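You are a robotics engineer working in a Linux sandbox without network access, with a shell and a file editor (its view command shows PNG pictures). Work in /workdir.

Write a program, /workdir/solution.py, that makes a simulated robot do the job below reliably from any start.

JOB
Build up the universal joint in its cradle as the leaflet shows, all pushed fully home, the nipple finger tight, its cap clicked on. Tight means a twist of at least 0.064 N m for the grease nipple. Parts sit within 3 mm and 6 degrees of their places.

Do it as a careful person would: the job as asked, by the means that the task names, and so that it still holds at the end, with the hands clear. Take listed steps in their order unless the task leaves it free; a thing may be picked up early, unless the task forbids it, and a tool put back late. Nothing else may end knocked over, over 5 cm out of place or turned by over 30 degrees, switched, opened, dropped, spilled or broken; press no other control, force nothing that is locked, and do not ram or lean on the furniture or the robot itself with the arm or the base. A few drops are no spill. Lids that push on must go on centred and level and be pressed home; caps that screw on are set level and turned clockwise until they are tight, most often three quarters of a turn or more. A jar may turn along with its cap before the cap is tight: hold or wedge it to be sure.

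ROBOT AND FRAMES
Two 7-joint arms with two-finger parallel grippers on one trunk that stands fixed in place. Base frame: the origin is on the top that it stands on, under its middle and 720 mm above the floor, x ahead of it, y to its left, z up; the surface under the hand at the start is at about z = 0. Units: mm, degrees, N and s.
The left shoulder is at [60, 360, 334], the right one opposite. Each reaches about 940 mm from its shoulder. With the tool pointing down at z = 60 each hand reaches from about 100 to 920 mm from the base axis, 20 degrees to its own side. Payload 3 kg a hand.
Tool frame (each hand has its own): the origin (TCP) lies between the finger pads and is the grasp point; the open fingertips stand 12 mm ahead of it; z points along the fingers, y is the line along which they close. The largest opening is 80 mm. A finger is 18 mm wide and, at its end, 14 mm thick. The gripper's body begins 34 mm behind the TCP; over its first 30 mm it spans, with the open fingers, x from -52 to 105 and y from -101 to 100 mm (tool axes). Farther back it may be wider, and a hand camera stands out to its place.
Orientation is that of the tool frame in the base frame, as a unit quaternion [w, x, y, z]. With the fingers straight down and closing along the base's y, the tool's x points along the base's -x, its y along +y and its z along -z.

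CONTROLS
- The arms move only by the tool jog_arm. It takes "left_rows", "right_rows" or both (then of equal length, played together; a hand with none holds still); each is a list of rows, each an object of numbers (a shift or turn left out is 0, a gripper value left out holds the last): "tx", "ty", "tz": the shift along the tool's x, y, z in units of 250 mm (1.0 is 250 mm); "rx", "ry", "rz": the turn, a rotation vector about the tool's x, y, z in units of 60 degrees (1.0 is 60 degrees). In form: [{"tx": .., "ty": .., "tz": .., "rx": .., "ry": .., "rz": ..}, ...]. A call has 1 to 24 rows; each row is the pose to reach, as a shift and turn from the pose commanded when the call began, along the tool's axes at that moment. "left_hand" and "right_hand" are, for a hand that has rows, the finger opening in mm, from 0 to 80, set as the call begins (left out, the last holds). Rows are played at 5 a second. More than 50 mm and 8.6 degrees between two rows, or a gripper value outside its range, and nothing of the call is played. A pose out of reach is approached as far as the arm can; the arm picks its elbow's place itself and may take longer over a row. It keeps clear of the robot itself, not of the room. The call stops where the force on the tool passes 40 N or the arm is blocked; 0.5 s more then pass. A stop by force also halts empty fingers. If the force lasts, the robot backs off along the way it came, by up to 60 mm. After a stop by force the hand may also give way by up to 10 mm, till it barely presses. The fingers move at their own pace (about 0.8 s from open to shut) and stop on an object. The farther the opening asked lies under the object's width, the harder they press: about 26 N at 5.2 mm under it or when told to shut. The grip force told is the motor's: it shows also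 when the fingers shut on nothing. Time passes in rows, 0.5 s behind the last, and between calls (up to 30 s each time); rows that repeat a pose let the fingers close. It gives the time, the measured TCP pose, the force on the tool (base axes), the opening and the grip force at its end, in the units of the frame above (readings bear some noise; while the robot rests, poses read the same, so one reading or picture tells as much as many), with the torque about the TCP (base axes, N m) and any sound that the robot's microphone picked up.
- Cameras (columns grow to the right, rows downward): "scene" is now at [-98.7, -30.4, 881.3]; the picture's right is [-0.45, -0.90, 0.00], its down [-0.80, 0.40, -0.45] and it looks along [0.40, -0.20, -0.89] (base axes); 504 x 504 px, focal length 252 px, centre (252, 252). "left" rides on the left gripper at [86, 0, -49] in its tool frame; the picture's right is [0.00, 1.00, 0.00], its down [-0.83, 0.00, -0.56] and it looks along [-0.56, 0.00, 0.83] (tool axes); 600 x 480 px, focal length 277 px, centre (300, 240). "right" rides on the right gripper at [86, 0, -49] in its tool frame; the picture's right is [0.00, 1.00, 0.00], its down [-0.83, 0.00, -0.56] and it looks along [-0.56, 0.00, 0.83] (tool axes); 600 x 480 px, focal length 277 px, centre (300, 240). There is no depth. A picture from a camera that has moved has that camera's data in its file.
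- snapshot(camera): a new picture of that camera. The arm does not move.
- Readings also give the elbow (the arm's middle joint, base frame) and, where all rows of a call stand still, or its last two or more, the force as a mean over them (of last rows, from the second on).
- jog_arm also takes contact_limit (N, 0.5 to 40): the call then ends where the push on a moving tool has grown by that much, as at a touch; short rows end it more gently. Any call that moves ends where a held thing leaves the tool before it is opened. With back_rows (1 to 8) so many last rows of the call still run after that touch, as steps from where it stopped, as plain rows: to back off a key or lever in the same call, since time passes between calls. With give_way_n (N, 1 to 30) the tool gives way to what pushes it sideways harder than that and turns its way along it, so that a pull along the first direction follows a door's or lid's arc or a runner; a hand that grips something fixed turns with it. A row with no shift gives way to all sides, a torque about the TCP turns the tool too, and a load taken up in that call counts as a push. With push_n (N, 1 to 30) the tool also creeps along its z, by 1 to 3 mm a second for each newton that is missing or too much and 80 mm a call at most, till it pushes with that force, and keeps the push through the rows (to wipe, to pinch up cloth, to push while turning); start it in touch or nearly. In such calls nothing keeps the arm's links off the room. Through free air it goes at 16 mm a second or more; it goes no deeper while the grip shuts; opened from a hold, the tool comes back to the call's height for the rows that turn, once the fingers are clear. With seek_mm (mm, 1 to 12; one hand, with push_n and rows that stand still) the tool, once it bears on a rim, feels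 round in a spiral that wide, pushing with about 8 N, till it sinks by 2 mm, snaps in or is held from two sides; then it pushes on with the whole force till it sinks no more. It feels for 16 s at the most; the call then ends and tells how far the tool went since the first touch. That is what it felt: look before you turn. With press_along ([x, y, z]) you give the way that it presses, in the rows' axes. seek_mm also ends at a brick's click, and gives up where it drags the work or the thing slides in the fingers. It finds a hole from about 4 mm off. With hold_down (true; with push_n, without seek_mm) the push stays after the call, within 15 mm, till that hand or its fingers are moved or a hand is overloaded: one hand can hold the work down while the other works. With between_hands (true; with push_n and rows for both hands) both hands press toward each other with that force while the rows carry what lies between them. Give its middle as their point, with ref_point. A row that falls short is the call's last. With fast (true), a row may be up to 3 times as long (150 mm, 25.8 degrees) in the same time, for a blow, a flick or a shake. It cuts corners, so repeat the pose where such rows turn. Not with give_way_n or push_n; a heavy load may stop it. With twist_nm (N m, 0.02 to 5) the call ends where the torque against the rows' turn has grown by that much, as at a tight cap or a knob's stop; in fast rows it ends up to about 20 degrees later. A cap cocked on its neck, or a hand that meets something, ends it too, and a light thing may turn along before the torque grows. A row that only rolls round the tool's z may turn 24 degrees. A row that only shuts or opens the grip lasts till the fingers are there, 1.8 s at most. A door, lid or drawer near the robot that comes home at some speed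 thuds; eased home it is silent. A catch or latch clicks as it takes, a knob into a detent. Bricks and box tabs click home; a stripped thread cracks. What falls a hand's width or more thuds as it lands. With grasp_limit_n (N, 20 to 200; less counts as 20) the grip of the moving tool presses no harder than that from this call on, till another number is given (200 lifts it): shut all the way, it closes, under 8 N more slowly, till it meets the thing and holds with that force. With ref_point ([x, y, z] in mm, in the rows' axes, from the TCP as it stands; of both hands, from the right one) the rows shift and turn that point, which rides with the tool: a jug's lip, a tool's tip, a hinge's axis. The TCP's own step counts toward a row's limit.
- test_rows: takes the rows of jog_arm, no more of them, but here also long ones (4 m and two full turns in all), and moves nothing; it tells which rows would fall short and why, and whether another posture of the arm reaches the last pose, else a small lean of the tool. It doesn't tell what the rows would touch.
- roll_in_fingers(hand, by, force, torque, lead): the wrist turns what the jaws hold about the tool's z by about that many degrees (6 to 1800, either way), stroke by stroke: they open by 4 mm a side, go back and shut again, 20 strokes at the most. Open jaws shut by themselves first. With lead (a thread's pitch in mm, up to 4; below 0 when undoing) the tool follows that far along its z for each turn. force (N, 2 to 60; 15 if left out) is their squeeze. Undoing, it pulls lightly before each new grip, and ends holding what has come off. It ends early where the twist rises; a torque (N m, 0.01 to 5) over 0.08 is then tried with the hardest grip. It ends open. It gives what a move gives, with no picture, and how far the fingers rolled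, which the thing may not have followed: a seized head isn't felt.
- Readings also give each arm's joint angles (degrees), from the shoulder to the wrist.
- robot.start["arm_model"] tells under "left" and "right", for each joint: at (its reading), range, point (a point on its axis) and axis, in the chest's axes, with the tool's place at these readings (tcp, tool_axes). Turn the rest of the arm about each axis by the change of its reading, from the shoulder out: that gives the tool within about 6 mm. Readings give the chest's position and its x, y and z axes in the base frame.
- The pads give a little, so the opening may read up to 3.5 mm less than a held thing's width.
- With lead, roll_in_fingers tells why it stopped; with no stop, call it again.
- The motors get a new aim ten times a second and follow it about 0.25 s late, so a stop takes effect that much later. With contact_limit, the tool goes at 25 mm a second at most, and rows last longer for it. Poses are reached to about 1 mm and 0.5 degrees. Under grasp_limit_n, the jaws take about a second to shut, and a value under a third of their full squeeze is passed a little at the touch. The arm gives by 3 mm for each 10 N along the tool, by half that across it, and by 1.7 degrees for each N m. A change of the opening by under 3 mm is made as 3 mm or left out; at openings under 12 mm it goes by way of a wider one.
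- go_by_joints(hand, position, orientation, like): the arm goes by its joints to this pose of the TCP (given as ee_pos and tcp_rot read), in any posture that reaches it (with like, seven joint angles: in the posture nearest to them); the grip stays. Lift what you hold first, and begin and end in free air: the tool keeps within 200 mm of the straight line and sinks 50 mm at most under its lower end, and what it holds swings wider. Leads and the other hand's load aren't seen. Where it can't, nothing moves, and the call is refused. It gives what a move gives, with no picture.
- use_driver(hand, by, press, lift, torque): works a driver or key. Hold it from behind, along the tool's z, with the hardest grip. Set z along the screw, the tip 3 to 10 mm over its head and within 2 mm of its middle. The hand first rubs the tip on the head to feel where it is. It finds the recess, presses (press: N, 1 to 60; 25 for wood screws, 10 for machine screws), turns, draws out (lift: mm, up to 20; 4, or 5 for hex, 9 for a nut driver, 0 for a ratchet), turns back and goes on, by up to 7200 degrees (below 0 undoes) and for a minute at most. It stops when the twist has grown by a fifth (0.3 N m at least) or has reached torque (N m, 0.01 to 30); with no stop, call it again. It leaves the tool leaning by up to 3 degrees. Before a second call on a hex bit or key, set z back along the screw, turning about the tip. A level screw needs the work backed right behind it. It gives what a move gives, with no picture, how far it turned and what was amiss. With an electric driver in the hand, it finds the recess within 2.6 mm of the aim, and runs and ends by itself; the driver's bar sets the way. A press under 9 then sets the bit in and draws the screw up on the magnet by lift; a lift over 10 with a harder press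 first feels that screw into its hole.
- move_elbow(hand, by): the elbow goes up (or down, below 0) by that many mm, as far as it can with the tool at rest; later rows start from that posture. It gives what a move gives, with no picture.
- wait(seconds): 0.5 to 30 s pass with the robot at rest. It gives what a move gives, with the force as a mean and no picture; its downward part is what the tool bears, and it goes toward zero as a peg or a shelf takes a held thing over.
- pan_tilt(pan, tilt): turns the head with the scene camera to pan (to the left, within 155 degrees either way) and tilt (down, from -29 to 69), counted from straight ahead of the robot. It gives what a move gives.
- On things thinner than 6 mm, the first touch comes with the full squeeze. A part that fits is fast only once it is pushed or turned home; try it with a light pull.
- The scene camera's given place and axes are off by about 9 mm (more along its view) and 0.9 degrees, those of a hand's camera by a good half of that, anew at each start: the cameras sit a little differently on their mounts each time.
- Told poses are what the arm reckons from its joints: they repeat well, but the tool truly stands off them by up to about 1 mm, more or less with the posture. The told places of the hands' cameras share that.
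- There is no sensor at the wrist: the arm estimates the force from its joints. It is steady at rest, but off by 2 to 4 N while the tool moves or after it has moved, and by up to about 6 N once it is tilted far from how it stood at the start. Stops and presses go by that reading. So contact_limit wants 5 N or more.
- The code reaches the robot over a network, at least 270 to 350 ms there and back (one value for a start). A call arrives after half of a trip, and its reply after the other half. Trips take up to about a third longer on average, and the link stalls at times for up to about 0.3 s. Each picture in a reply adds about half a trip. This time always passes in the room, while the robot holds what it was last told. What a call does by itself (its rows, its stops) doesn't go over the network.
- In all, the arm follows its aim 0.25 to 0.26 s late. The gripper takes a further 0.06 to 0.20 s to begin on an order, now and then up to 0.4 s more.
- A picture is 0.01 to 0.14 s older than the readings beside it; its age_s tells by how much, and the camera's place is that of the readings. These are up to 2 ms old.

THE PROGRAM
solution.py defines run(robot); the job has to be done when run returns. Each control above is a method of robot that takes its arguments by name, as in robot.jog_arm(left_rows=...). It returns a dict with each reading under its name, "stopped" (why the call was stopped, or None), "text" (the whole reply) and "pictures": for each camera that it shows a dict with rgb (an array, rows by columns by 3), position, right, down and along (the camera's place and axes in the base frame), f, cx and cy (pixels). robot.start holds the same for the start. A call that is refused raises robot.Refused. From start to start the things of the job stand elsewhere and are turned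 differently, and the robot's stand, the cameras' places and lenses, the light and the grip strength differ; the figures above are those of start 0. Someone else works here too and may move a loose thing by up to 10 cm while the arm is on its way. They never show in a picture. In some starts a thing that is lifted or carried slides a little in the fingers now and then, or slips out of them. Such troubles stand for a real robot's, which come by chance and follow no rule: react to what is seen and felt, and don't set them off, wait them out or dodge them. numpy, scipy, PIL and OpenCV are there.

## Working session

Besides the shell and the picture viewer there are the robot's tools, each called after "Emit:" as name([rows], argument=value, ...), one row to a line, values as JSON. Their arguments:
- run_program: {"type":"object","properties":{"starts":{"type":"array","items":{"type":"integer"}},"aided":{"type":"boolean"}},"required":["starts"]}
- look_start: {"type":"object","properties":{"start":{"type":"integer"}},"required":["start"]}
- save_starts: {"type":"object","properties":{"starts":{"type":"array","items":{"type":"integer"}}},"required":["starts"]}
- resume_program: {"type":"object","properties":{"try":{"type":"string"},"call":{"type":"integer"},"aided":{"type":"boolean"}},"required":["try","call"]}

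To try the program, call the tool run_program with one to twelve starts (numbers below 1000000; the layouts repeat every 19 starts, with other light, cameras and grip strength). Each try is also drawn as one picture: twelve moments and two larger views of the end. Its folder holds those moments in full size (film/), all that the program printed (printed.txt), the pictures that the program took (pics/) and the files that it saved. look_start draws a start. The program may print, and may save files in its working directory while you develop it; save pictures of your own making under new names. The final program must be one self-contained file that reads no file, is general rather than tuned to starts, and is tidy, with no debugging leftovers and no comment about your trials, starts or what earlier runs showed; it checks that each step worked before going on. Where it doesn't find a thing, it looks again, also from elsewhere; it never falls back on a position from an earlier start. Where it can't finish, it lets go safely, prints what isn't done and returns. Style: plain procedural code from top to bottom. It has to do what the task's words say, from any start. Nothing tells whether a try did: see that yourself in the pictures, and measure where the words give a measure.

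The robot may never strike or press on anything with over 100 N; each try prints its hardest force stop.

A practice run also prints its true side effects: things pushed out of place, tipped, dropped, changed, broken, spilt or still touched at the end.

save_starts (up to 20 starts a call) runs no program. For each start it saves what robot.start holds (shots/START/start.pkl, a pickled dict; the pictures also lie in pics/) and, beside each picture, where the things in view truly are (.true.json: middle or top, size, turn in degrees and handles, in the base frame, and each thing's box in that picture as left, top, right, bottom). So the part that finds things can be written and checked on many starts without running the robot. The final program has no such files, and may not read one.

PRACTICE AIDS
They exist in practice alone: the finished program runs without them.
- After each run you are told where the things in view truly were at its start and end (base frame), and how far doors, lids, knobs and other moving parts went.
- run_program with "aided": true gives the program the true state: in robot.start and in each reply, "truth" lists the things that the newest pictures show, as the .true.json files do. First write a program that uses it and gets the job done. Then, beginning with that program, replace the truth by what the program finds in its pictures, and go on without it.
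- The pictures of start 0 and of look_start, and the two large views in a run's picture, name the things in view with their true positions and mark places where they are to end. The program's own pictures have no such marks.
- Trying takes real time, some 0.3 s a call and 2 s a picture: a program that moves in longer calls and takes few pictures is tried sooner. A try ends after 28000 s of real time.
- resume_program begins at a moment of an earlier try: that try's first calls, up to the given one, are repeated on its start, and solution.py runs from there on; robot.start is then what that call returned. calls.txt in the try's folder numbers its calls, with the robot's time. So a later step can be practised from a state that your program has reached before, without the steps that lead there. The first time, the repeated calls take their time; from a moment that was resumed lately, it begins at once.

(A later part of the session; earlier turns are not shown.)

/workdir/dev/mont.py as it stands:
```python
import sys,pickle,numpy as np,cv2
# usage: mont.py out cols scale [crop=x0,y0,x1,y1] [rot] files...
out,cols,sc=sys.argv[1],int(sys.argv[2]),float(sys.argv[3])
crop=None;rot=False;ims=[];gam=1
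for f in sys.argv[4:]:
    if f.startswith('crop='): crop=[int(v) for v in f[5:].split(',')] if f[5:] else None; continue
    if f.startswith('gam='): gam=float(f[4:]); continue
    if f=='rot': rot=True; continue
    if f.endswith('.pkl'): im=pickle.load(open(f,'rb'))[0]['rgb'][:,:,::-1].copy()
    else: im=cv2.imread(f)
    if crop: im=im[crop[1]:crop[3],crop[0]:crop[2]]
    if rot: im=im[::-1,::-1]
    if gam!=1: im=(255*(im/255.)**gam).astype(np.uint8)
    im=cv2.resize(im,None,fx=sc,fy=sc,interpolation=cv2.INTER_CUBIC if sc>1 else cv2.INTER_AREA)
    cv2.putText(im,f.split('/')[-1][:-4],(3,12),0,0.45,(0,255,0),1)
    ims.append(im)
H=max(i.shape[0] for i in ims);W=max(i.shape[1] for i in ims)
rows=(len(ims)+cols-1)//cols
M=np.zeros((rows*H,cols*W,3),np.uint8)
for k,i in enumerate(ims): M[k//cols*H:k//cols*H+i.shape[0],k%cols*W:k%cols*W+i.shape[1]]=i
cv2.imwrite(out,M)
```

View /workdir/m1.png

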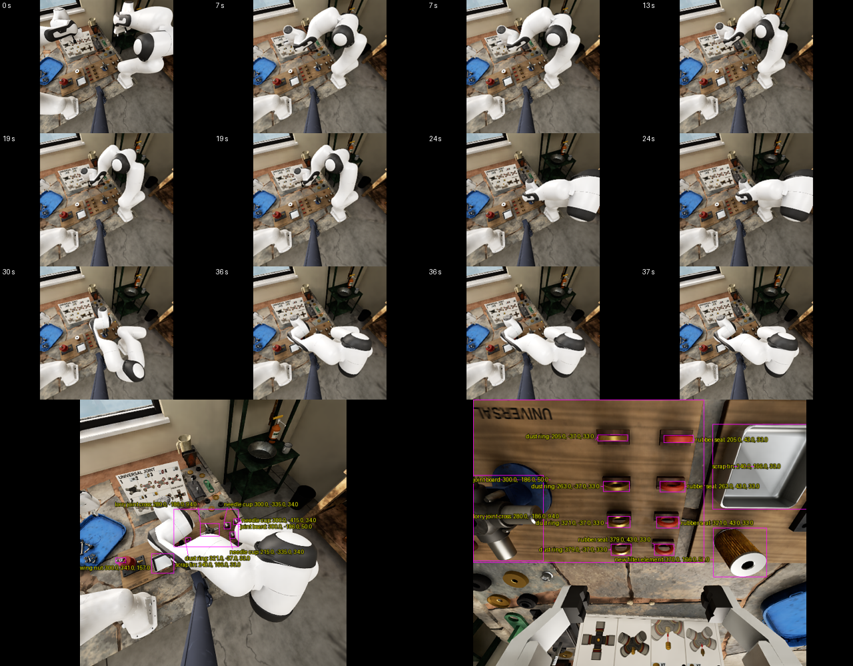

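View /workdir/m2.png

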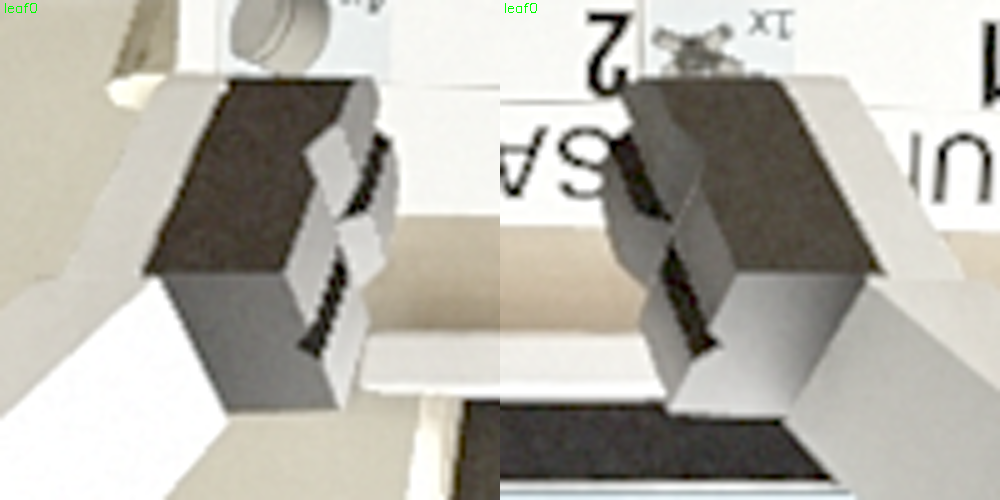

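```bash
cd /workdir; cat > dev/kin.py <<'EOF'
import numpy as np,pickle
from scipy.spatial.transform import Rotation as Rot
def rod(a,t):
    K=np.array([[0,-a[2],a[1]],[a[2],0,-a[0]],[-a[1],a[0],0]])
    return np.eye(3)+np.sin(t)*K+(1-np.cos(t))*K@K
class Arm:
    def __init__(s,start,h):
        m=start['arm_model'][h]; s.at=np.array(m['at']); s.rng=np.array(m['range'])
        c=np.array(start['chest position'])
        s.pt=np.array(m['point'])+c; s.ax=np.array(m['axis']); s.ax/=np.linalg.norm(s.ax,axis=1)[:,None]
        s.tcp=np.array(m['tcp'])+c; s.R=Rot.from_matrix(np.array(m['tool_axes']).T).as_matrix()
    def fk(s,q):
        R=np.eye(3);t=np.zeros(3);P=[];A=[]
        for i in range(7):
            P.append(R@s.pt[i]+t);A.append(R@s.ax[i])
            Ri=rod(s.ax[i],np.radians(q[i]-s.at[i]))
            t=t+R@(s.pt[i]-Ri@s.pt[i]); R=R@Ri
        return R@s.tcp+t,R@s.R,np.array(P),np.array(A)
if __name__=='__main__':
    st=pickle.load(open('shots/0/start.pkl','rb'))
    for h in ('right','left'):
        a=Arm(st,h)
        p,R,P,A=a.fk([0,0,0,0,0,180,0]); print(p.round(1),R.round(2),P.round(1),A.round(3),sep='\n')
    a=Arm(st,'right')
    for n in ['leaf0','top','cups','rings']:
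        _,r,_=pickle.load(open(f'runs/002_start0/{n}.pkl','rb'))
        p,R,P,A=a.fk(r['right_joint angles']); print(p.round(1),r['right_ee_pos'],P[3].round(1),r['right_elbow'])
EOF
python3 dev/kin.py
```

```text
[ 147.9 -360.   826.8]
[[-1.  0. -0.]
 [ 0.  1.  0.]
 [ 0.  0. -1.]]
[[  59.9 -360.   333.9]
 [  59.9 -360.   333.9]
 [  59.9 -360.   650. ]
 [ 142.4 -360.   649.9]
 [  59.9 -360.  1033.9]
 [  59.9 -360.  1033.9]
 [ 148.  -360.   926.8]]
[[ 0.  0.  1.]
 [-0.  1.  0.]
 [-0. -0.  1.]
 [ 0.  1. -0.]
 [ 0.  0.  1.]
 [ 0.  1. -0.]
 [-0.  0. -1.]]
[148. 360. 827.]
[[-1.  0.  0.]
 [ 0.  1. -0.]
 [-0. -0. -1.]]
[[  59.9  360.   333.9]
 [  59.9  360.   333.9]
 [  59.9  360.   650. ]
 [ 142.4  360.1  649.9]
 [  60.   360.  1033.9]
 [  60.   360.  1033.9]
 [ 148.   360.   927. ]]
[[ 0.  0. -1.]
 [-0.  1.  0.]
 [-0. -0. -1.]
 [ 0.  1.  0.]
 [-0.  0. -1.]
 [ 0.  1. -0.]
 [-0.  0.  1.]]
[560.2 -20.1 300.3] [560.7, -20.2, 300.6] [ 155.5 -313.8  642.7] [156.1, -314.1, 643.0]
[ 299.1 -186.4  297.8] [299.3, -186.0, 297.9] [ -56.3 -302.2  633.6] [-56.0, -302.1, 633.9]
[ 295.8 -255.5  141.8] [296.1, -255.1, 142.1] [-159.2 -122.1  288.7] [-159.0, -122.1, 289.0]
[289.8  -0.3 109.6] [289.8, -0.4, 109.7] [ -97.  -151.6  530.3] [-97.0, -151.9, 531.1]
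```

```bash
cd /workdir; cat > dev/ik.py <<'EOF'
import numpy as np
from scipy.spatial.transform import Rotation as Rot
RNG=np.array([[-164,164],[-99,99],[-164,164],[6,174],[-164,164],[-33,179],[-209,119.]])
def Rz(a): c,s=np.cos(a),np.sin(a); return np.array([[c,-s,0],[s,c,0],[0,0,1]])
def Ry(a): c,s=np.cos(a),np.sin(a); return np.array([[c,0,s],[0,1,0],[-s,0,c]])
DOWN=np.diag([-1.,1,-1]); MIR=np.diag([1.,-1,1])
SH=np.array([60,-360,334.])
def fk(h,q):
    a=np.radians(q)
    R3=Rz(a[0])@Ry(a[1])@Rz(a[2]); e=SH+R3@[82.5,0,316]
    R4=R3@Ry(a[3]); w=e+R4@[-82.5,0,384]
    R6=R4@Rz(a[4])@Ry(a[5]-np.pi); p=w+R6@[88,0,-207]
    R=R6@Rz(-a[6])@DOWN
    if h=='left': return MIR@p,MIR@R@MIR,MIR@e,MIR@w
    return p,R,e,w
def ik(h,p,R,q7s=np.arange(-208,119,2.)):
    if h=='left': p=MIR@p;R=MIR@R@MIR
    out=[]
    U,F=np.hypot(82.5,316),np.hypot(82.5,384); off=np.arctan2(82.5,316)+np.arctan2(82.5,384)
    for q7 in q7s:
        R6=R@DOWN@Rz(np.radians(q7)); w=p-R6@[88,0,-207]-SH; d=np.linalg.norm(w)
        c=(U*U+F*F-d*d)/(2*U*F)
        if abs(c)>1: continue
        q4=np.pi-np.arccos(c)+off
        if np.degrees(q4)>174: continue
        v=Ry(-q4)@[82.5,0,316]+[-82.5,0,384]   # shoulder->wrist in frame 4
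        u=R6.T@w                                # the same in frame 6
        s=u[1]/v[0]
        if abs(s)>1: continue
        for q5 in (-np.arcsin(s),np.pi+np.arcsin(s)):
            v5=Rz(-q5)@v
            t=np.arctan2(v5[0],v5[2])-np.arctan2(u[0],u[2])
            R3=R6@Ry(-t)@Rz(-q5)@Ry(-q4)
            for sg in (1,-1):
                q2=sg*np.arccos(np.clip(R3[2,2],-1,1)); q1=np.arctan2(sg*R3[1,2],sg*R3[0,2]); q3=np.arctan2(sg*R3[2,1],-sg*R3[2,0])
                q=np.degrees([q1,q2,q3,q4,q5,t+np.pi,0]); q[[4,5]]=(q[[4,5]]+180)%360-180; q[6]=q7
                if np.all(q>=RNG[:,0]) and np.all(q<=RNG[:,1]): out.append(q)
    return np.array(out).reshape(-1,7)
def margin(Q): return np.minimum(Q-RNG[:,0],RNG[:,1]-Q).min(-1)
if __name__=='__main__':
    print(fk('left',[29.7, 9.2, 4.3, 102.1, -0.7, 68.7, 34.3])[:2])
    for h,p in (('right',[215,-335,36]),('right',[215,-435,36]),('right',[215,-485,36]),('right',[215,-515,36]),('right',[300,-435,36]),('left',[300,-415,36])):
      for yaw in (0,180):
        for pitch in (0,15,30):
            R=Ry(np.radians(pitch))@Rz(np.radians(yaw))@DOWN
            Q=ik(h,np.array(p,float),R)
            if len(Q):
                q=Q[margin(Q).argmax()]; assert np.allclose(fk(h,q)[0],p,atol=.01) and np.allclose(fk(h,q)[1],R,atol=1e-4)
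                print(h,p,yaw,pitch,len(Q),q.round(),margin(q).round(),fk(h,q)[2].round())
            else: print(h,p,yaw,pitch,'none')
EOF
python3 dev/ik.py
cat > dev/layouts.py <<'EOF'
import pickle,numpy as np,cv2
for s in range(19):
    p=pickle.load(open(f'shots/{s}/start.pkl','rb'))['pictures']['scene']
    im=p['rgb'].astype(float); red=(im[...,0]-1.5*im[...,1])/(im.sum(2)+30); red=cv2.GaussianBlur(red,(0,0),1)
    best=[]
    for dx in range(-100,200,4):
        for dy in range(-250,150,4):
            P=np.array([[x+dx,43+dy,40] for x in (205,263,321,379)]+[[x+dx,43+dy,40] for x in (234,292,350)])-p['position']
            u=p['cx']+p['f']*(P@p['right'])/(P@p['along']);v=p['cy']+p['f']*(P@p['down'])/(P@p['along'])
            r=red[v.round().astype(int),u.round().astype(int)]
            best.append((r[:4].min()-r[4:].max(),dx,dy))
    print(s,np.round(max(best),2))
EOF
python3 dev/layouts.py
```

```text
(array([565.41898228,  22.59161046, 363.3764184 ]), array([[-9.99998441e-01, -1.76517194e-03,  5.15269119e-05],
       [-1.76521080e-03,  9.99998150e-01, -7.64280149e-04],
       [-5.01777307e-05, -7.64369913e-04, -9.99999707e-01]]))
right [215, -335, 36] 0 0 48 [  21.   12.    1.  167.  156.   -1. -134.] 7.0 [ 196. -306.  626.]
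right [215, -335, 36] 0 15 83 [ -18.   25.   33.  158.  148.  -19. -134.] 14.0 [ 259. -377.  592.]
right [215, -335, 36] 0 30 56 [117.  70. -71. 169.  82.  87. -46.] 5.0 [-12. -52. 416.]
right [215, -335, 36] 180 0 64 [  -2.   12.   -2.  167. -157.   -1.  -26.] 7.0 [ 207. -366.  626.]
right [215, -335, 36] 180 15 115 [  23.   23.  -25.  158. -150.  -18.  -32.] 14.0 [ 253. -317.  594.]
right [215, -335, 36] 180 30 38 [-108.   74.   69.  169.  -82.   86. -124.] 5.0 [  38. -681.  392.]
right [215, -435, 36] 0 0 73 [ -18.   13.    5.  165.  154.   -2. -168.] 9.0 [ 205. -401.  624.]
right [215, -435, 36] 0 15 90 [ -28.   23.   18.  156.  149.  -19. -160.] 14.0 [ 246. -431.  593.]
right [215, -435, 36] 0 30 69 [ 97.  78. -67. 168.  81.  85. -66.] 6.0 [ 98. -37. 367.]
right [215, -435, 36] 180 0 79 [-18.  13.   5. 165. 154.  -2.  12.] 9.0 [ 205. -401.  624.]
right [215, -435, 36] 180 15 101 [  11.   27.  -38.  156. -149.  -19.  -56.] 14.0 [ 265. -371.  588.]
right [215, -435, 36] 180 30 42 [-124.   62.   73.  168.  -80.   83. -144.] 6.0 [ -35. -646.  461.]
right [215, -485, 36] 0 0 100 [ -37.   15.   10.  161.  150.   -5. -178.] 13.0 [ 195. -445.  619.]
right [215, -485, 36] 0 15 96 [ -33.   24.   10.  152.  151.  -21. -174.] 12.0 [ 240. -457.  589.]
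right [215, -485, 36] 0 30 100 [ 88.  88. -66. 165.  83.  89. -76.] 9.0 [149. -47. 309.]
right [215, -485, 36] 180 0 100 [-37.  15.  10. 161. 150.  -5.   2.] 13.0 [ 195. -445.  619.]
right [215, -485, 36] 180 15 102 [-33.  24.  10. 152. 151. -21.   6.] 12.0 [ 240. -457.  589.]
right [215, -485, 36] 180 30 68 [ 88.  88. -66. 165.  83.  89. 104.] 9.0 [149. -47. 309.]
right [215, -515, 36] 0 0 163 [ -48.   16.   14.  158.  147.   -7. -182.] 16.0 [ 186. -470.  615.]
right [215, -515, 36] 0 15 113 [ -35.   25.    6.  149.  152.  -22. -182.] 11.0 [ 236. -473.  585.]
right [215, -515, 36] 0 30 101 [-134.   68.   74.  162.  -85.   92.   24.] 12.0 [ -93. -632.  431.]
right [215, -515, 36] 180 0 163 [-48.  16.  14. 158. 147.  -7.  -2.] 16.0 [ 186. -470.  615.]
right [215, -515, 36] 180 15 117 [-35.  25.   6. 149. 152. -22.  -2.] 11.0 [ 236. -473.  585.]
right [215, -515, 36] 180 30 69 [-134.   68.   74.  162.  -85.   92. -156.] 12.0 [ -93. -632.  431.]
right [300, -435, 36] 0 0 181 [ -28.   19.   21.  153.  142.  -11. -150.] 21.0 [ 230. -416.  607.]
right [300, -435, 36] 0 15 126 [ 89.  66. -72. 163.  85.  68. -66.] 11.0 [142. -61. 437.]
right [300, -435, 36] 0 30 102 [-108.   72.   74.  154.  -76.   89.   40.] 20.0 [  38. -677.  409.]
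right [300, -435, 36] 180 0 189 [  -7.   19.  -21.  153. -142.  -11.  -64.] 21.0 [ 232. -411.  607.]
right [300, -435, 36] 180 15 116 [-114.   53.   73.  163.  -82.   61. -142.] 11.0 [  23. -636.  505.]
right [300, -435, 36] 180 30 70 [-108.   72.   74.  154.  -76.   89. -140.] 20.0 [  38. -677.  409.]
left [300, -415, 36] 0 0 none
left [300, -415, 36] 0 15 none
left [300, -415, 36] 0 30 none
left [300, -415, 36] 180 0 none
left [300, -415, 36] 180 15 none
left [300, -415, 36] 180 30 none
0 [ 0.32 -4.    6.  ]
1 [  0.34  40.   -50.  ]
2 [   0.32   -8.   -110.  ]
3 [ 0.27 44.   -6.  ]
4 [   0.4    8.  -138. ]
5 [ 0.33  4.   -6.  ]
6 [  0.21  72.   -46.  ]
7 [  0.34  40.   -14.  ]
8 [  0.31 -12.   -10.  ]
9 [  0.33  64.   -58.  ]
10 [  0.27  36.   -46.  ]
11 [  0.32   0.   -42.  ]
12 [ 0.33 40.   -2.  ]
13 [  0.32  36.   -18.  ]
14 [  0.2  48.  -18. ]
15 [  0.3  56.  -86. ]
16 [  0.33  -4.   -30.  ]
17 [  0.35  36.   -42.  ]
18 [ 0.38 44.    6.  ]
```

```bash
cd /workdir; cat > dev/lib0.py <<'EOF'
import numpy as np, pickle, cv2
from scipy.spatial.transform import Rotation as Rot
ST={'cmd':{}}
def quatR(q): return Rot.from_quat([q[1],q[2],q[3],q[0]]).as_matrix()
def Rquat(R):
    q=Rot.from_matrix(R).as_quat(); return [float(q[3]),float(q[0]),float(q[1]),float(q[2])]
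DOWN=np.diag([-1.,1,-1])
def rz(a): return Rot.from_euler('z',a,degrees=True).as_matrix()
def ry(a): return Rot.from_euler('y',a,degrees=True).as_matrix()
def rx(a): return Rot.from_euler('x',a,degrees=True).as_matrix()
def pose(h):
    r=ST['r']; return np.array(r[h+'_ee_pos'],float),quatR(r[h+'_tcp_rot'])
def cmd(h): return ST['cmd'].get(h) or pose(h)
def upd(r):
    if 'left_ee_pos' in r: ST['r']=r
    return r
def row(p0,R0,p,R):
    t=R0.T@(p-p0)/250; w=Rot.from_matrix(R0.T@R).as_rotvec(degrees=True)/60
    return dict(tx=float(t[0]),ty=float(t[1]),tz=float(t[2]),rx=float(w[0]),ry=float(w[1]),rz=float(w[2]))
STD=('stopped','text','t','chest position','chest axes','head pan, tilt','truth','pictures','taken')
def extra(r):
    return {k:v for k,v in r.items() if k not in STD and not k.startswith('left_') and not k.startswith('right_') and 'joints allow' not in k}
def move(robot,h,p,R,step=40,ang=8,hand=None,hold=0,**kw):
    p=np.array(p,float)
    while True:
        p0,R0=cmd(h)
        w=Rot.from_matrix(R0.T@R).as_rotvec()
        n=max(1,int(np.ceil(max(np.linalg.norm(p-p0)/step,np.degrees(np.linalg.norm(w))/ang))))
        m=min(n,24-hold)
        P=[(p0+(p-p0)*i/n,R0@Rot.from_rotvec(w*i/n).as_matrix()) for i in range(1,m+1)]
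        rows=[row(p0,R0,*x) for x in P]; rows+=[rows[-1]]*hold
        a={h+'_rows':rows}
        if hand is not None: a[h+'_hand']=hand
        r=upd(robot.jog_arm(**a,**kw))
        ST['cmd'][h]=P[-1]
        if extra(r): print('   EXTRA',extra(r))
        if r['stopped'] or np.linalg.norm(pose(h)[0]-P[-1][0])>6 or 'push_n' in kw:
            ST['cmd'][h]=None
            print('   STOP',r['stopped']); return r
        if m==n: return r
def grip(robot,h,w,n=5,**kw):
    r=upd(robot.jog_arm(**{h+'_rows':[{'tx':0.}]*n,h+'_hand':w},**kw))
    if extra(r) or r['stopped']: print('   EXTRA',extra(r),r['stopped'])
    return r
def show(h,tag=''):
    r=ST['r']; R=pose(h)[1]; e=np.degrees(Rot.from_matrix(R@cmd(h)[1].T).as_rotvec()).round(1)
    print(tag,r['t'],r[h+'_ee_pos'],'e',e,'F',r[h+'_wrist_force'],'M',r[h+'_moment'],'op',r[h+'_opening'],r[h+'_grip_force'],'J',[round(v) for v in r[h+'_joint angles']])
def snap(robot,h,name):
    r=robot.snapshot(camera=h)
    pickle.dump((r['pictures'][h],{k:v for k,v in ST['r'].items() if k!='pictures'},r.get('truth')),open(name+'.pkl','wb'))
    return r
def near(r,p,d=30):
    return [(t['name'],t['centre'],t['yaw'],t['tilt']) for t in r.get('truth') or [] if np.linalg.norm(np.array(t['centre'])-p)<d]
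def look_at(eye,target,up):
    """tool pose with the camera at eye looking at target; picture's up near `up`"""
    a=np.array(target,float)-eye; a/=np.linalg.norm(a); d=-(np.array(up,float)-a*(a@up)); d/=np.linalg.norm(d); r=np.cross(d,a)
    C=np.array([[0,1,0],[-.827,0,-.562],[-.562,0,.827]]).T
    R=Rot.from_matrix(np.array([r,d,a]).T@C.T).as_matrix()
    return eye-R@[86,0,-49],R
EOF
cat dev/lib0.py > solution.py; cat >> solution.py <<'EOF'
def run(robot):
    upd(robot.start)
    h='left'; C=np.array([280,-186,94.])
    move(robot,'right',[450,-560,360],DOWN)
    move(robot,h,[330,-100,300],DOWN)
    k=0
    for yaw in (0,-90,-180,-265):
        for off,pitch in (([0,0,100],0),([20,0,45],0),([70,0,100],25)):
            R=rz(yaw)@ry(pitch)@DOWN; p=C+rz(yaw)@off
            move(robot,h,p,R); show(h,f'{yaw} {p.round(1)}')
            if k<3:
                grip(robot,h,80,2); show(h,'  held')
            snap(robot,h,f'c{k:02d}'); k+=1
        move(robot,h,C+[0,0,130],rz(yaw)@DOWN)
    move(robot,h,C+[0,0,130],rz(-130)@DOWN)
    move(robot,h,C+[0,0,130],rz(-30)@DOWN)
    # side views from +x and +y
    move(robot,h,[480,-120,220],rz(-150)@DOWN)
    for eye,t in (([400,-186,130],[280,-186,70]),([380,-100,130],[280,-186,70])):
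        p,R=look_at(np.array(eye,float),t,np.array([0,0,-1.])); print(p.round(),R[:,2].round(2))
    move(robot,h,[450,-186,150],rz(-180)@DOWN)
    move(robot,h,[400,-186,100],rz(-180)@ry(-25)@DOWN); show(h); snap(robot,h,'s0')
    move(robot,h,[400,-186,200],rz(-180)@DOWN)
    move(robot,h,[321,-10,200],rz(-90)@DOWN)
    move(robot,h,[321,-10,80],rz(-90)@ry(-20)@DOWN); show(h); snap(robot,h,'s1')
    move(robot,h,[205,-20,80],rz(-90)@DOWN); show(h); snap(robot,h,'s2')
    move(robot,h,[205,43,130],rz(-90)@DOWN)
    move(robot,h,[205,43,130],DOWN)
    move(robot,h,[205,43,70],DOWN); show(h); snap(robot,h,'s3')
    move(robot,h,[205,-37,70+60],DOWN)
    move(robot,h,[205,-37,70],DOWN); show(h); snap(robot,h,'s4')
    move(robot,h,[205,-37,170],DOWN)
    move(robot,h,[300,-335,170],DOWN)
    move(robot,h,[300,-335,100],DOWN); show(h); snap(robot,h,'s5')
    move(robot,h,[385,-336,100],DOWN)
    move(robot,h,[385,-336,65],DOWN); show(h); snap(robot,h,'s6')
    move(robot,h,[385,-336,170],DOWN)
EOF
```

```text
(no output)
```

Emit:
run_program(starts=[0], aided=true)

```text
start 0: the program ran to its end; ended at 87 s after 60 calls; force stops 0; side effects: none; picture: runs/003_start0/film.png
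truly, at the start (base frame, mm): dust ring middle [205.0, -37.0, 33.0], turned -90.0 degrees; rubber seal middle [205.0, 43.0, 33.0], turned -90.0 degrees; needle cup middle [215.0, -335.0, 34.0], turned -90.0 degrees; dust ring middle [263.0, -37.0, 33.0], turned -90.0 degrees; rubber seal middle [263.0, 43.0, 33.0], turned -90.0 degrees; dust ring middle [321.0, -37.0, 33.0], turned -90.0 degrees; rubber seal middle [321.0, 43.0, 33.0], turned -90.0 degrees; needle cup middle [300.0, -335.0, 34.0], turned -90.0 degrees; dust ring middle [379.0, -37.0, 33.0], turned -90.0 degrees; rubber seal middle [379.0, 43.0, 33.0], turned -90.0 degrees; needle cup middle [300.0, -415.0, 34.0], turned -90.0 degrees; grease nipple middle [385.0, -336.0, 33.0], turned -90.0 degrees; dust cap middle [422.0, -434.0, 22.0], turned 57.0 degrees; leaflet middle [773.0, 29.0, 133.0], turned -94.0 degrees; pebble middle [605.0, 34.0, 4.0], turned -71.0 degrees; pebble middle [600.0, -27.0, 5.0], turned 53.0 degrees
truly, at the end (base frame, mm): 
.08, 0.14] op 80.1 0.1 J [36, 20, 34, 118, -16, 47, -11]
-90 [ 280. -206.  139.] 20.0 [279.6, -205.8, 139.7] e [ 0.2 -0.2  0.3] F [-0.6, -0.9, 1.2] M [0.05, -0.06, 0.02] op 80.1 0.1 J [40, 29, 30, 114, -21, 43, -7]
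-90 [ 280. -256.  194.] 22.4 [280.4, -256.1, 194.3] e [-0.2  0.1  0.1] F [0.7, -1.3, -2.4] M [0.36, 0.1, -0.1] op 80.1 0.0 J [52, 47, 30, 72, -26, 92, -6]
-180 [ 280. -186.  194.] 27.9 [280.0, -185.4, 193.8] e [ 0. -0. -0.] F [1.1, -0.5, 0.2] M [0.12, 0.04, -0.06] op 80.1 0.0 J [18, 27, 53, 117, -28, 50, -93]
-180 [ 260. -186.  139.] 29.6 [260.0, -185.6, 139.1] e [-0.  0. -0.] F [0.6, -1.0, 0.3] M [0.18, -0.08, 0.16] op 80.1 0.1 J [23, 32, 48, 119, -34, 44, -88]
   EXTRA {'left hand out of reach, approached as far as the arm can': 'row 4 (row 4: the arm would meet the other arm; short by 9.0 mm and 3.0 degrees)'}
   STOP None
-180 [ 210. -186.  194.] 31.8 [216.6, -186.1, 187.6] e [0. 0. 0.] F [-0.5, 0.3, -0.4] M [0.04, -0.29, -0.18] op 80.1 0.1 J [36, 19, 44, 123, -49, 49, -67]
-265 [ 280. -186.  194.] 36.8 [279.5, -186.1, 193.8] e [-0.1  0.1 -0.4] F [0.1, 0.2, 1.1] M [-0.07, -0.1, 0.07] op 80.1 0.1 J [10, 34, 63, 116, -38, 54, -172]
-265 [ 278.3 -166.1  139. ] 38.5 [277.6, -166.4, 138.5] e [-0.   0.2 -0.2] F [1.2, -0.5, 0.7] M [-0.03, -0.09, 0.07] op 80.1 0.0 J [11, 37, 58, 120, -44, 47, -169]
-265 [ 273.9 -116.3  194. ] 40.6 [273.8, -116.5, 193.4] e [-0.1  0.  -0. ] F [0.5, -1.1, 0.2] M [0.07, -0.12, -0.1] op 80.1 0.1 J [-18, 23, 74, 144, -48, 11, -168]
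[ 301. -186.  129.] [-0.49 -0.   -0.87]
[ 305. -165.  133.] [-0.39 -0.34 -0.85]
 57.9 [398.9, -186.6, 99.4] e [ 0.2  0.2 -0.3] F [0.9, -0.5, 0.2] M [0.13, -0.02, -0.07] op 80.1 0.1 J [16, 54, 47, 90, -18, 64, -116]
 64.7 [321.3, -9.6, 79.8] e [ 0.1  0.1 -0.3] F [-0.1, -0.3, 2.0] M [0.15, -0.38, -0.07] op 80.1 0.1 J [7, 21, 44, 154, 7, -4, -51]
 66.8 [205.3, -19.3, 80.5] e [-0.   0.2 -0.2] F [1.6, 0.0, -0.7] M [0.03, 0.0, -0.24] op 80.1 0.1 J [51, 10, 16, 154, -9, 17, -15]
 73.3 [205.4, 42.9, 70.5] e [ 0.2  0.2 -0.3] F [1.1, -1.0, 0.2] M [0.13, -0.05, -0.11] op 80.1 0.1 J [33, 6, 28, 164, -15, 11, 76]
 76.4 [205.2, -36.7, 69.9] e [ 0.2  0.3 -0.3] F [0.3, -0.2, -0.2] M [0.04, -0.04, -0.12] op 80.1 0.0 J [38, 15, 27, 150, -22, 18, 86]
 82.2 [298.3, -335.2, 99.7] e [ 0.1  0.3 -0.3] F [0.4, -0.3, -1.0] M [0.11, -0.21, 0.04] op 80.1 0.0 J [52, 53, 26, 78, -25, 55, 83]
 85.3 [383.2, -336.8, 63.9] e [ 0.2  0.3 -0.3] F [-0.3, -0.7, 1.1] M [0.07, -0.16, -0.09] op 80.1 0.0 J [51, 63, 23, 62, -24, 59, 74]
```

```bash
cd /workdir; R=runs/003_start0; head -12 $R/printed.txt; python3 dev/mont.py m1.png 3 1 gam=0.7 $R/c01.pkl $R/s0.pkl $R/s1.pkl $R/s3.pkl $R/s5.pkl $R/s6.pkl
```

```text
0 [ 280. -186.  194.] 5.2 [279.9, -185.9, 194.1] e [0.2 0.  0.1] F [0.8, -0.4, -0.2] M [0.1, -0.01, -0.17] op 80.1 0.1 J [49, 18, 20, 118, -8, 46, 74]
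  held 6.4 [280.0, -185.6, 194.1] e [0.  0.  0.1] F [1.1, -0.5, 0.0] M [0.11, 0.1, -0.18] op 80.1 0.1 J [49, 18, 20, 118, -8, 46, 74]
0 [ 300. -186.  139.] 8.1 [300.2, -186.1, 139.2] e [0.  0.1 0.1] F [0.2, -0.8, 0.9] M [0.15, 0.08, 0.03] op 80.1 0.2 J [49, 25, 18, 117, -11, 40, 74]
  held 9.3 [299.9, -185.9, 139.1] e [0.  0.  0.1] F [0.6, -0.8, 0.8] M [0.09, 0.07, -0.05] op 80.1 0.1 J [49, 25, 18, 117, -12, 40, 74]
0 [ 350. -186.  194.] 11.6 [350.3, -186.0, 193.8] e [0.  0.1 0. ] F [-0.3, -2.7, 0.1] M [0.29, -0.21, -0.22] op 80.1 0.1 J [35, 31, 25, 99, 9, 67, 54]
  held 12.8 [350.0, -185.5, 194.7] e [0.  0.1 0. ] F [0.1, -1.6, 0.5] M [0.03, -0.09, -0.22] op 80.1 0.0 J [35, 31, 25, 99, 9, 66, 54]
-90 [ 280. -186.  194.] 18.2 [280.2, -186.3, 194.5] e [ 0.2 -0.2  0.2] F [1.2, 0.2, -0.3] M [0.02, -0.08, 0.14] op 80.1 0.1 J [36, 20, 34, 118, -16, 47, -11]
-90 [ 280. -206.  139.] 20.0 [279.6, -205.8, 139.7] e [ 0.2 -0.2  0.3] F [-0.6, -0.9, 1.2] M [0.05, -0.06, 0.02] op 80.1 0.1 J [40, 29, 30, 114, -21, 43, -7]
-90 [ 280. -256.  194.] 22.4 [280.4, -256.1, 194.3] e [-0.2  0.1  0.1] F [0.7, -1.3, -2.4] M [0.36, 0.1, -0.1] op 80.1 0.0 J [52, 47, 30, 72, -26, 92, -6]
-180 [ 280. -186.  194.] 27.9 [280.0, -185.4, 193.8] e [ 0. -0. -0.] F [1.1, -0.5, 0.2] M [0.12, 0.04, -0.06] op 80.1 0.0 J [18, 27, 53, 117, -28, 50, -93]
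-180 [ 260. -186.  139.] 29.6 [260.0, -185.6, 139.1] e [-0.  0. -0.] F [0.6, -1.0, 0.3] M [0.18, -0.08, 0.16] op 80.1 0.1 J [23, 32, 48, 119, -34, 44, -88]
   EXTRA {'left hand out of reach, approached as far as the arm can': 'row 4 (row 4: the arm would meet the other arm; short by 9.0 mm and 3.0 degrees)'}
```

View /workdir/m1.png

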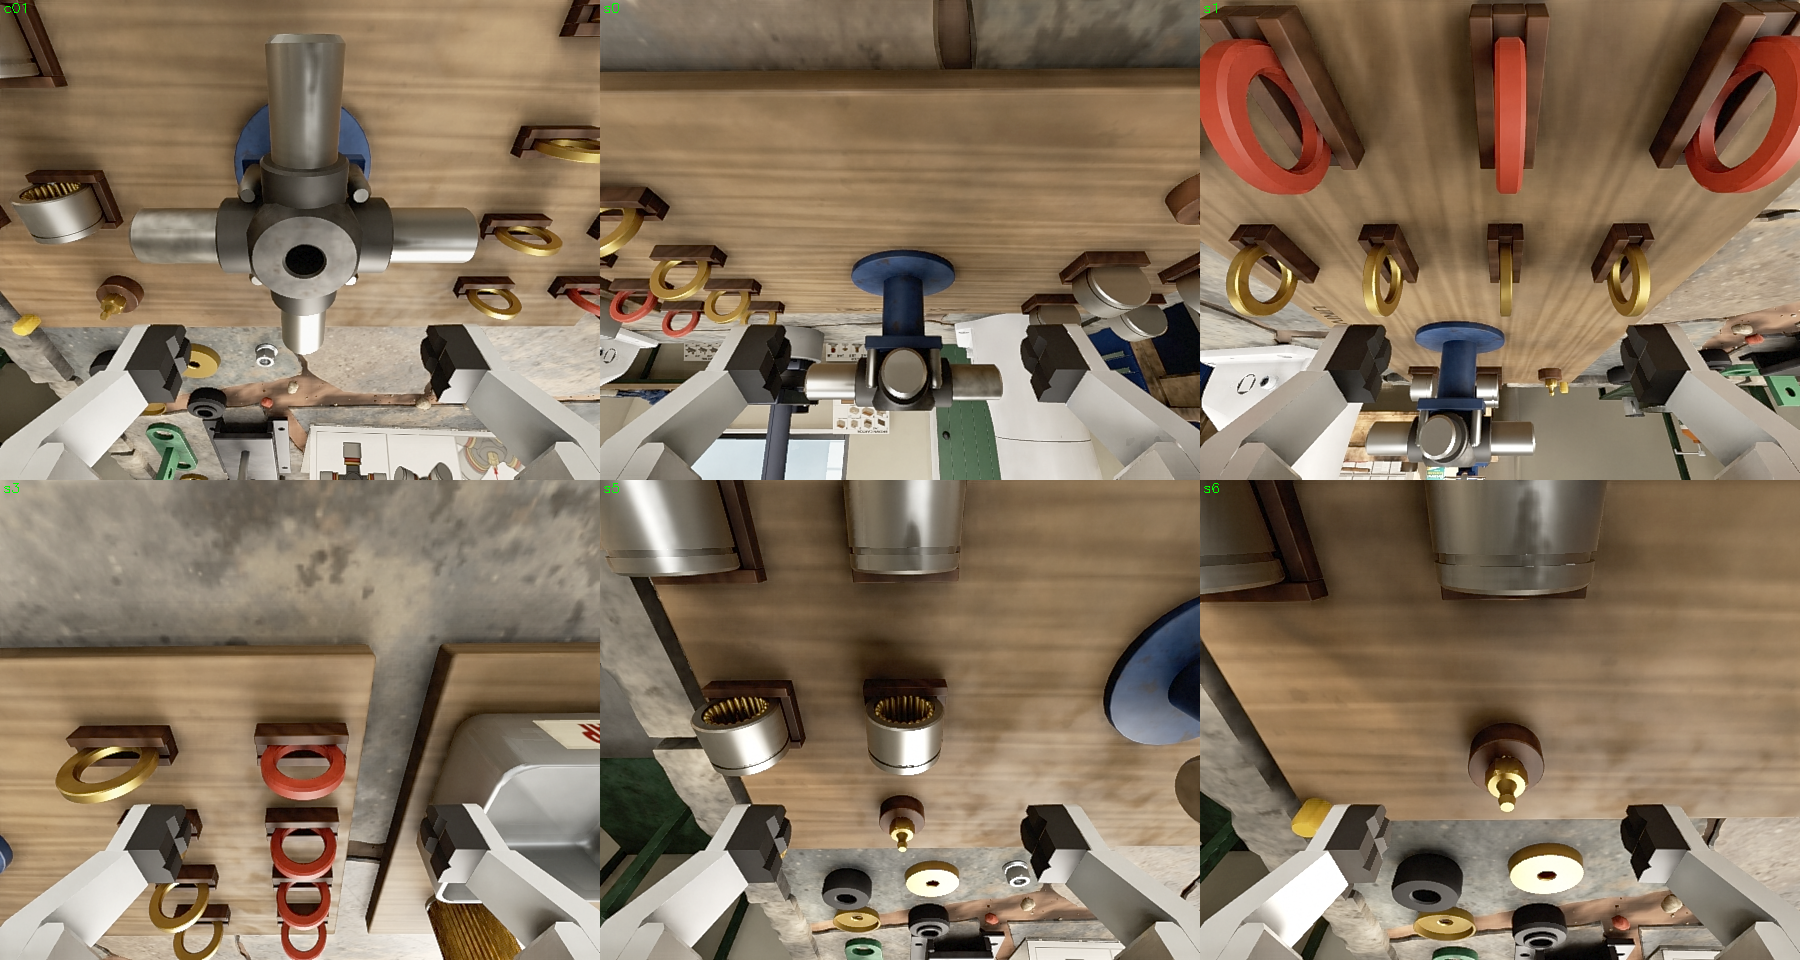

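```bash
cd /workdir; cat > dev/ba.py <<'EOF'
# feature bundle adjustment (development only): hand-eye and per-view errors
import pickle,sys,glob,numpy as np,cv2
from scipy.optimize import least_squares
from scipy.sparse import lil_matrix
from scipy.spatial.transform import Rotation as Rot
def load(f):
    p,r,t=pickle.load(open(f,'rb'))
    return dict(rgb=p['rgb'],pos=np.array(p['position']),R=Rot.from_matrix(np.array([p['right'],p['down'],p['along']]).T).as_matrix(),f=p['f'],r=r,truth=t,name=f)
if __name__=='__main__':
    V=[load(f) for f in sorted(glob.glob('runs/003_start0/[cs][0-9]*.pkl'))]
    for v in V:
        q=v['r']['left_tcp_rot'];Rt=Rot.from_quat(q[1:]+q[:1]).as_matrix()
        print(v['name'][-7:],(Rt.T@(v['pos']-v['r']['left_ee_pos'])).round(2),np.degrees(Rot.from_matrix(Rt.T@v['R']).as_rotvec()).round(2),(Rt.T@v['R'])[:,2].round(4))
EOF
python3 dev/ba.py; python3 dev/mont.py m1.png 1 3 gam=0.7 crop=110,20,500,370 runs/003_start0/c01.pkl
```

```text
c00.pkl [ 86.7    0.27 -49.6 ] [-26.79 -26.76  87.14] [-5.618e-01 -1.000e-04  8.273e-01]
c01.pkl [ 86.9    0.47 -49.6 ] [-26.79 -26.77  87.14] [-5.619e-01 -1.000e-04  8.272e-01]
c02.pkl [ 87.03   0.2  -49.16] [-26.83 -26.81  87.06] [-5.627e-01  2.000e-04  8.267e-01]
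c03.pkl [ 86.04  -1.02 -49.46] [-26.81 -26.79  87.  ] [-5.623e-01  5.000e-04  8.269e-01]
c04.pkl [ 86.05  -0.67 -49.36] [-26.79 -26.77  87.09] [-0.5619  0.      0.8272]
c05.pkl [ 86.11  -1.28 -49.18] [-26.9  -26.61  87.11] [-0.5615  0.0028  0.8275]
c06.pkl [ 85.6   0.1 -50.3] [-26.8  -26.82  87.1 ] [-5.625e-01 -4.000e-04  8.268e-01]
c07.pkl [ 85.3   0.2 -49.6] [-26.79 -26.81  87.07] [-5.623e-01 -2.000e-04  8.270e-01]
c08.pkl [ 8.543e+01 -2.000e-02 -4.966e+01] [-26.82 -26.91  87.05] [-0.5635 -0.0009  0.8261]
c09.pkl [ 86.     0.6  -49.48] [-26.89 -26.8   86.95] [-0.5633  0.0016  0.8263]
c10.pkl [ 85.68   0.28 -49.81] [-26.74 -26.83  87.03] [-5.621e-01 -7.000e-04  8.271e-01]
c11.pkl [ 86.06   0.58 -49.48] [-27.03 -26.74  87.12] [-0.5638  0.0027  0.8259]
/s0.pkl [ 85.29  -0.09 -49.16] [-26.78 -26.91  87.04] [-0.5633 -0.0012  0.8263]
/s1.pkl [ 85.68  -0.99 -49.47] [-26.71 -26.8   87.  ] [-5.616e-01 -5.000e-04  8.274e-01]
/s2.pkl [ 85.8   -0.58 -49.7 ] [-26.69 -26.84  87.08] [-0.5617 -0.0016  0.8274]
/s3.pkl [ 8.640e+01  8.000e-02 -4.995e+01] [-26.72 -26.84  87.06] [-0.562  -0.0011  0.8271]
/s4.pkl [ 86.9    0.58 -49.48] [-26.81 -26.87  87.02] [-5.631e-01 -4.000e-04  8.264e-01]
/s5.pkl [ 86.5    0.28 -49.28] [-26.87 -26.8   87.02] [-0.563   0.001   0.8265]
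/s6.pkl [ 86.7    0.38 -49.78] [-26.77 -26.84  87.01] [-5.625e-01 -5.000e-04  8.268e-01]
```

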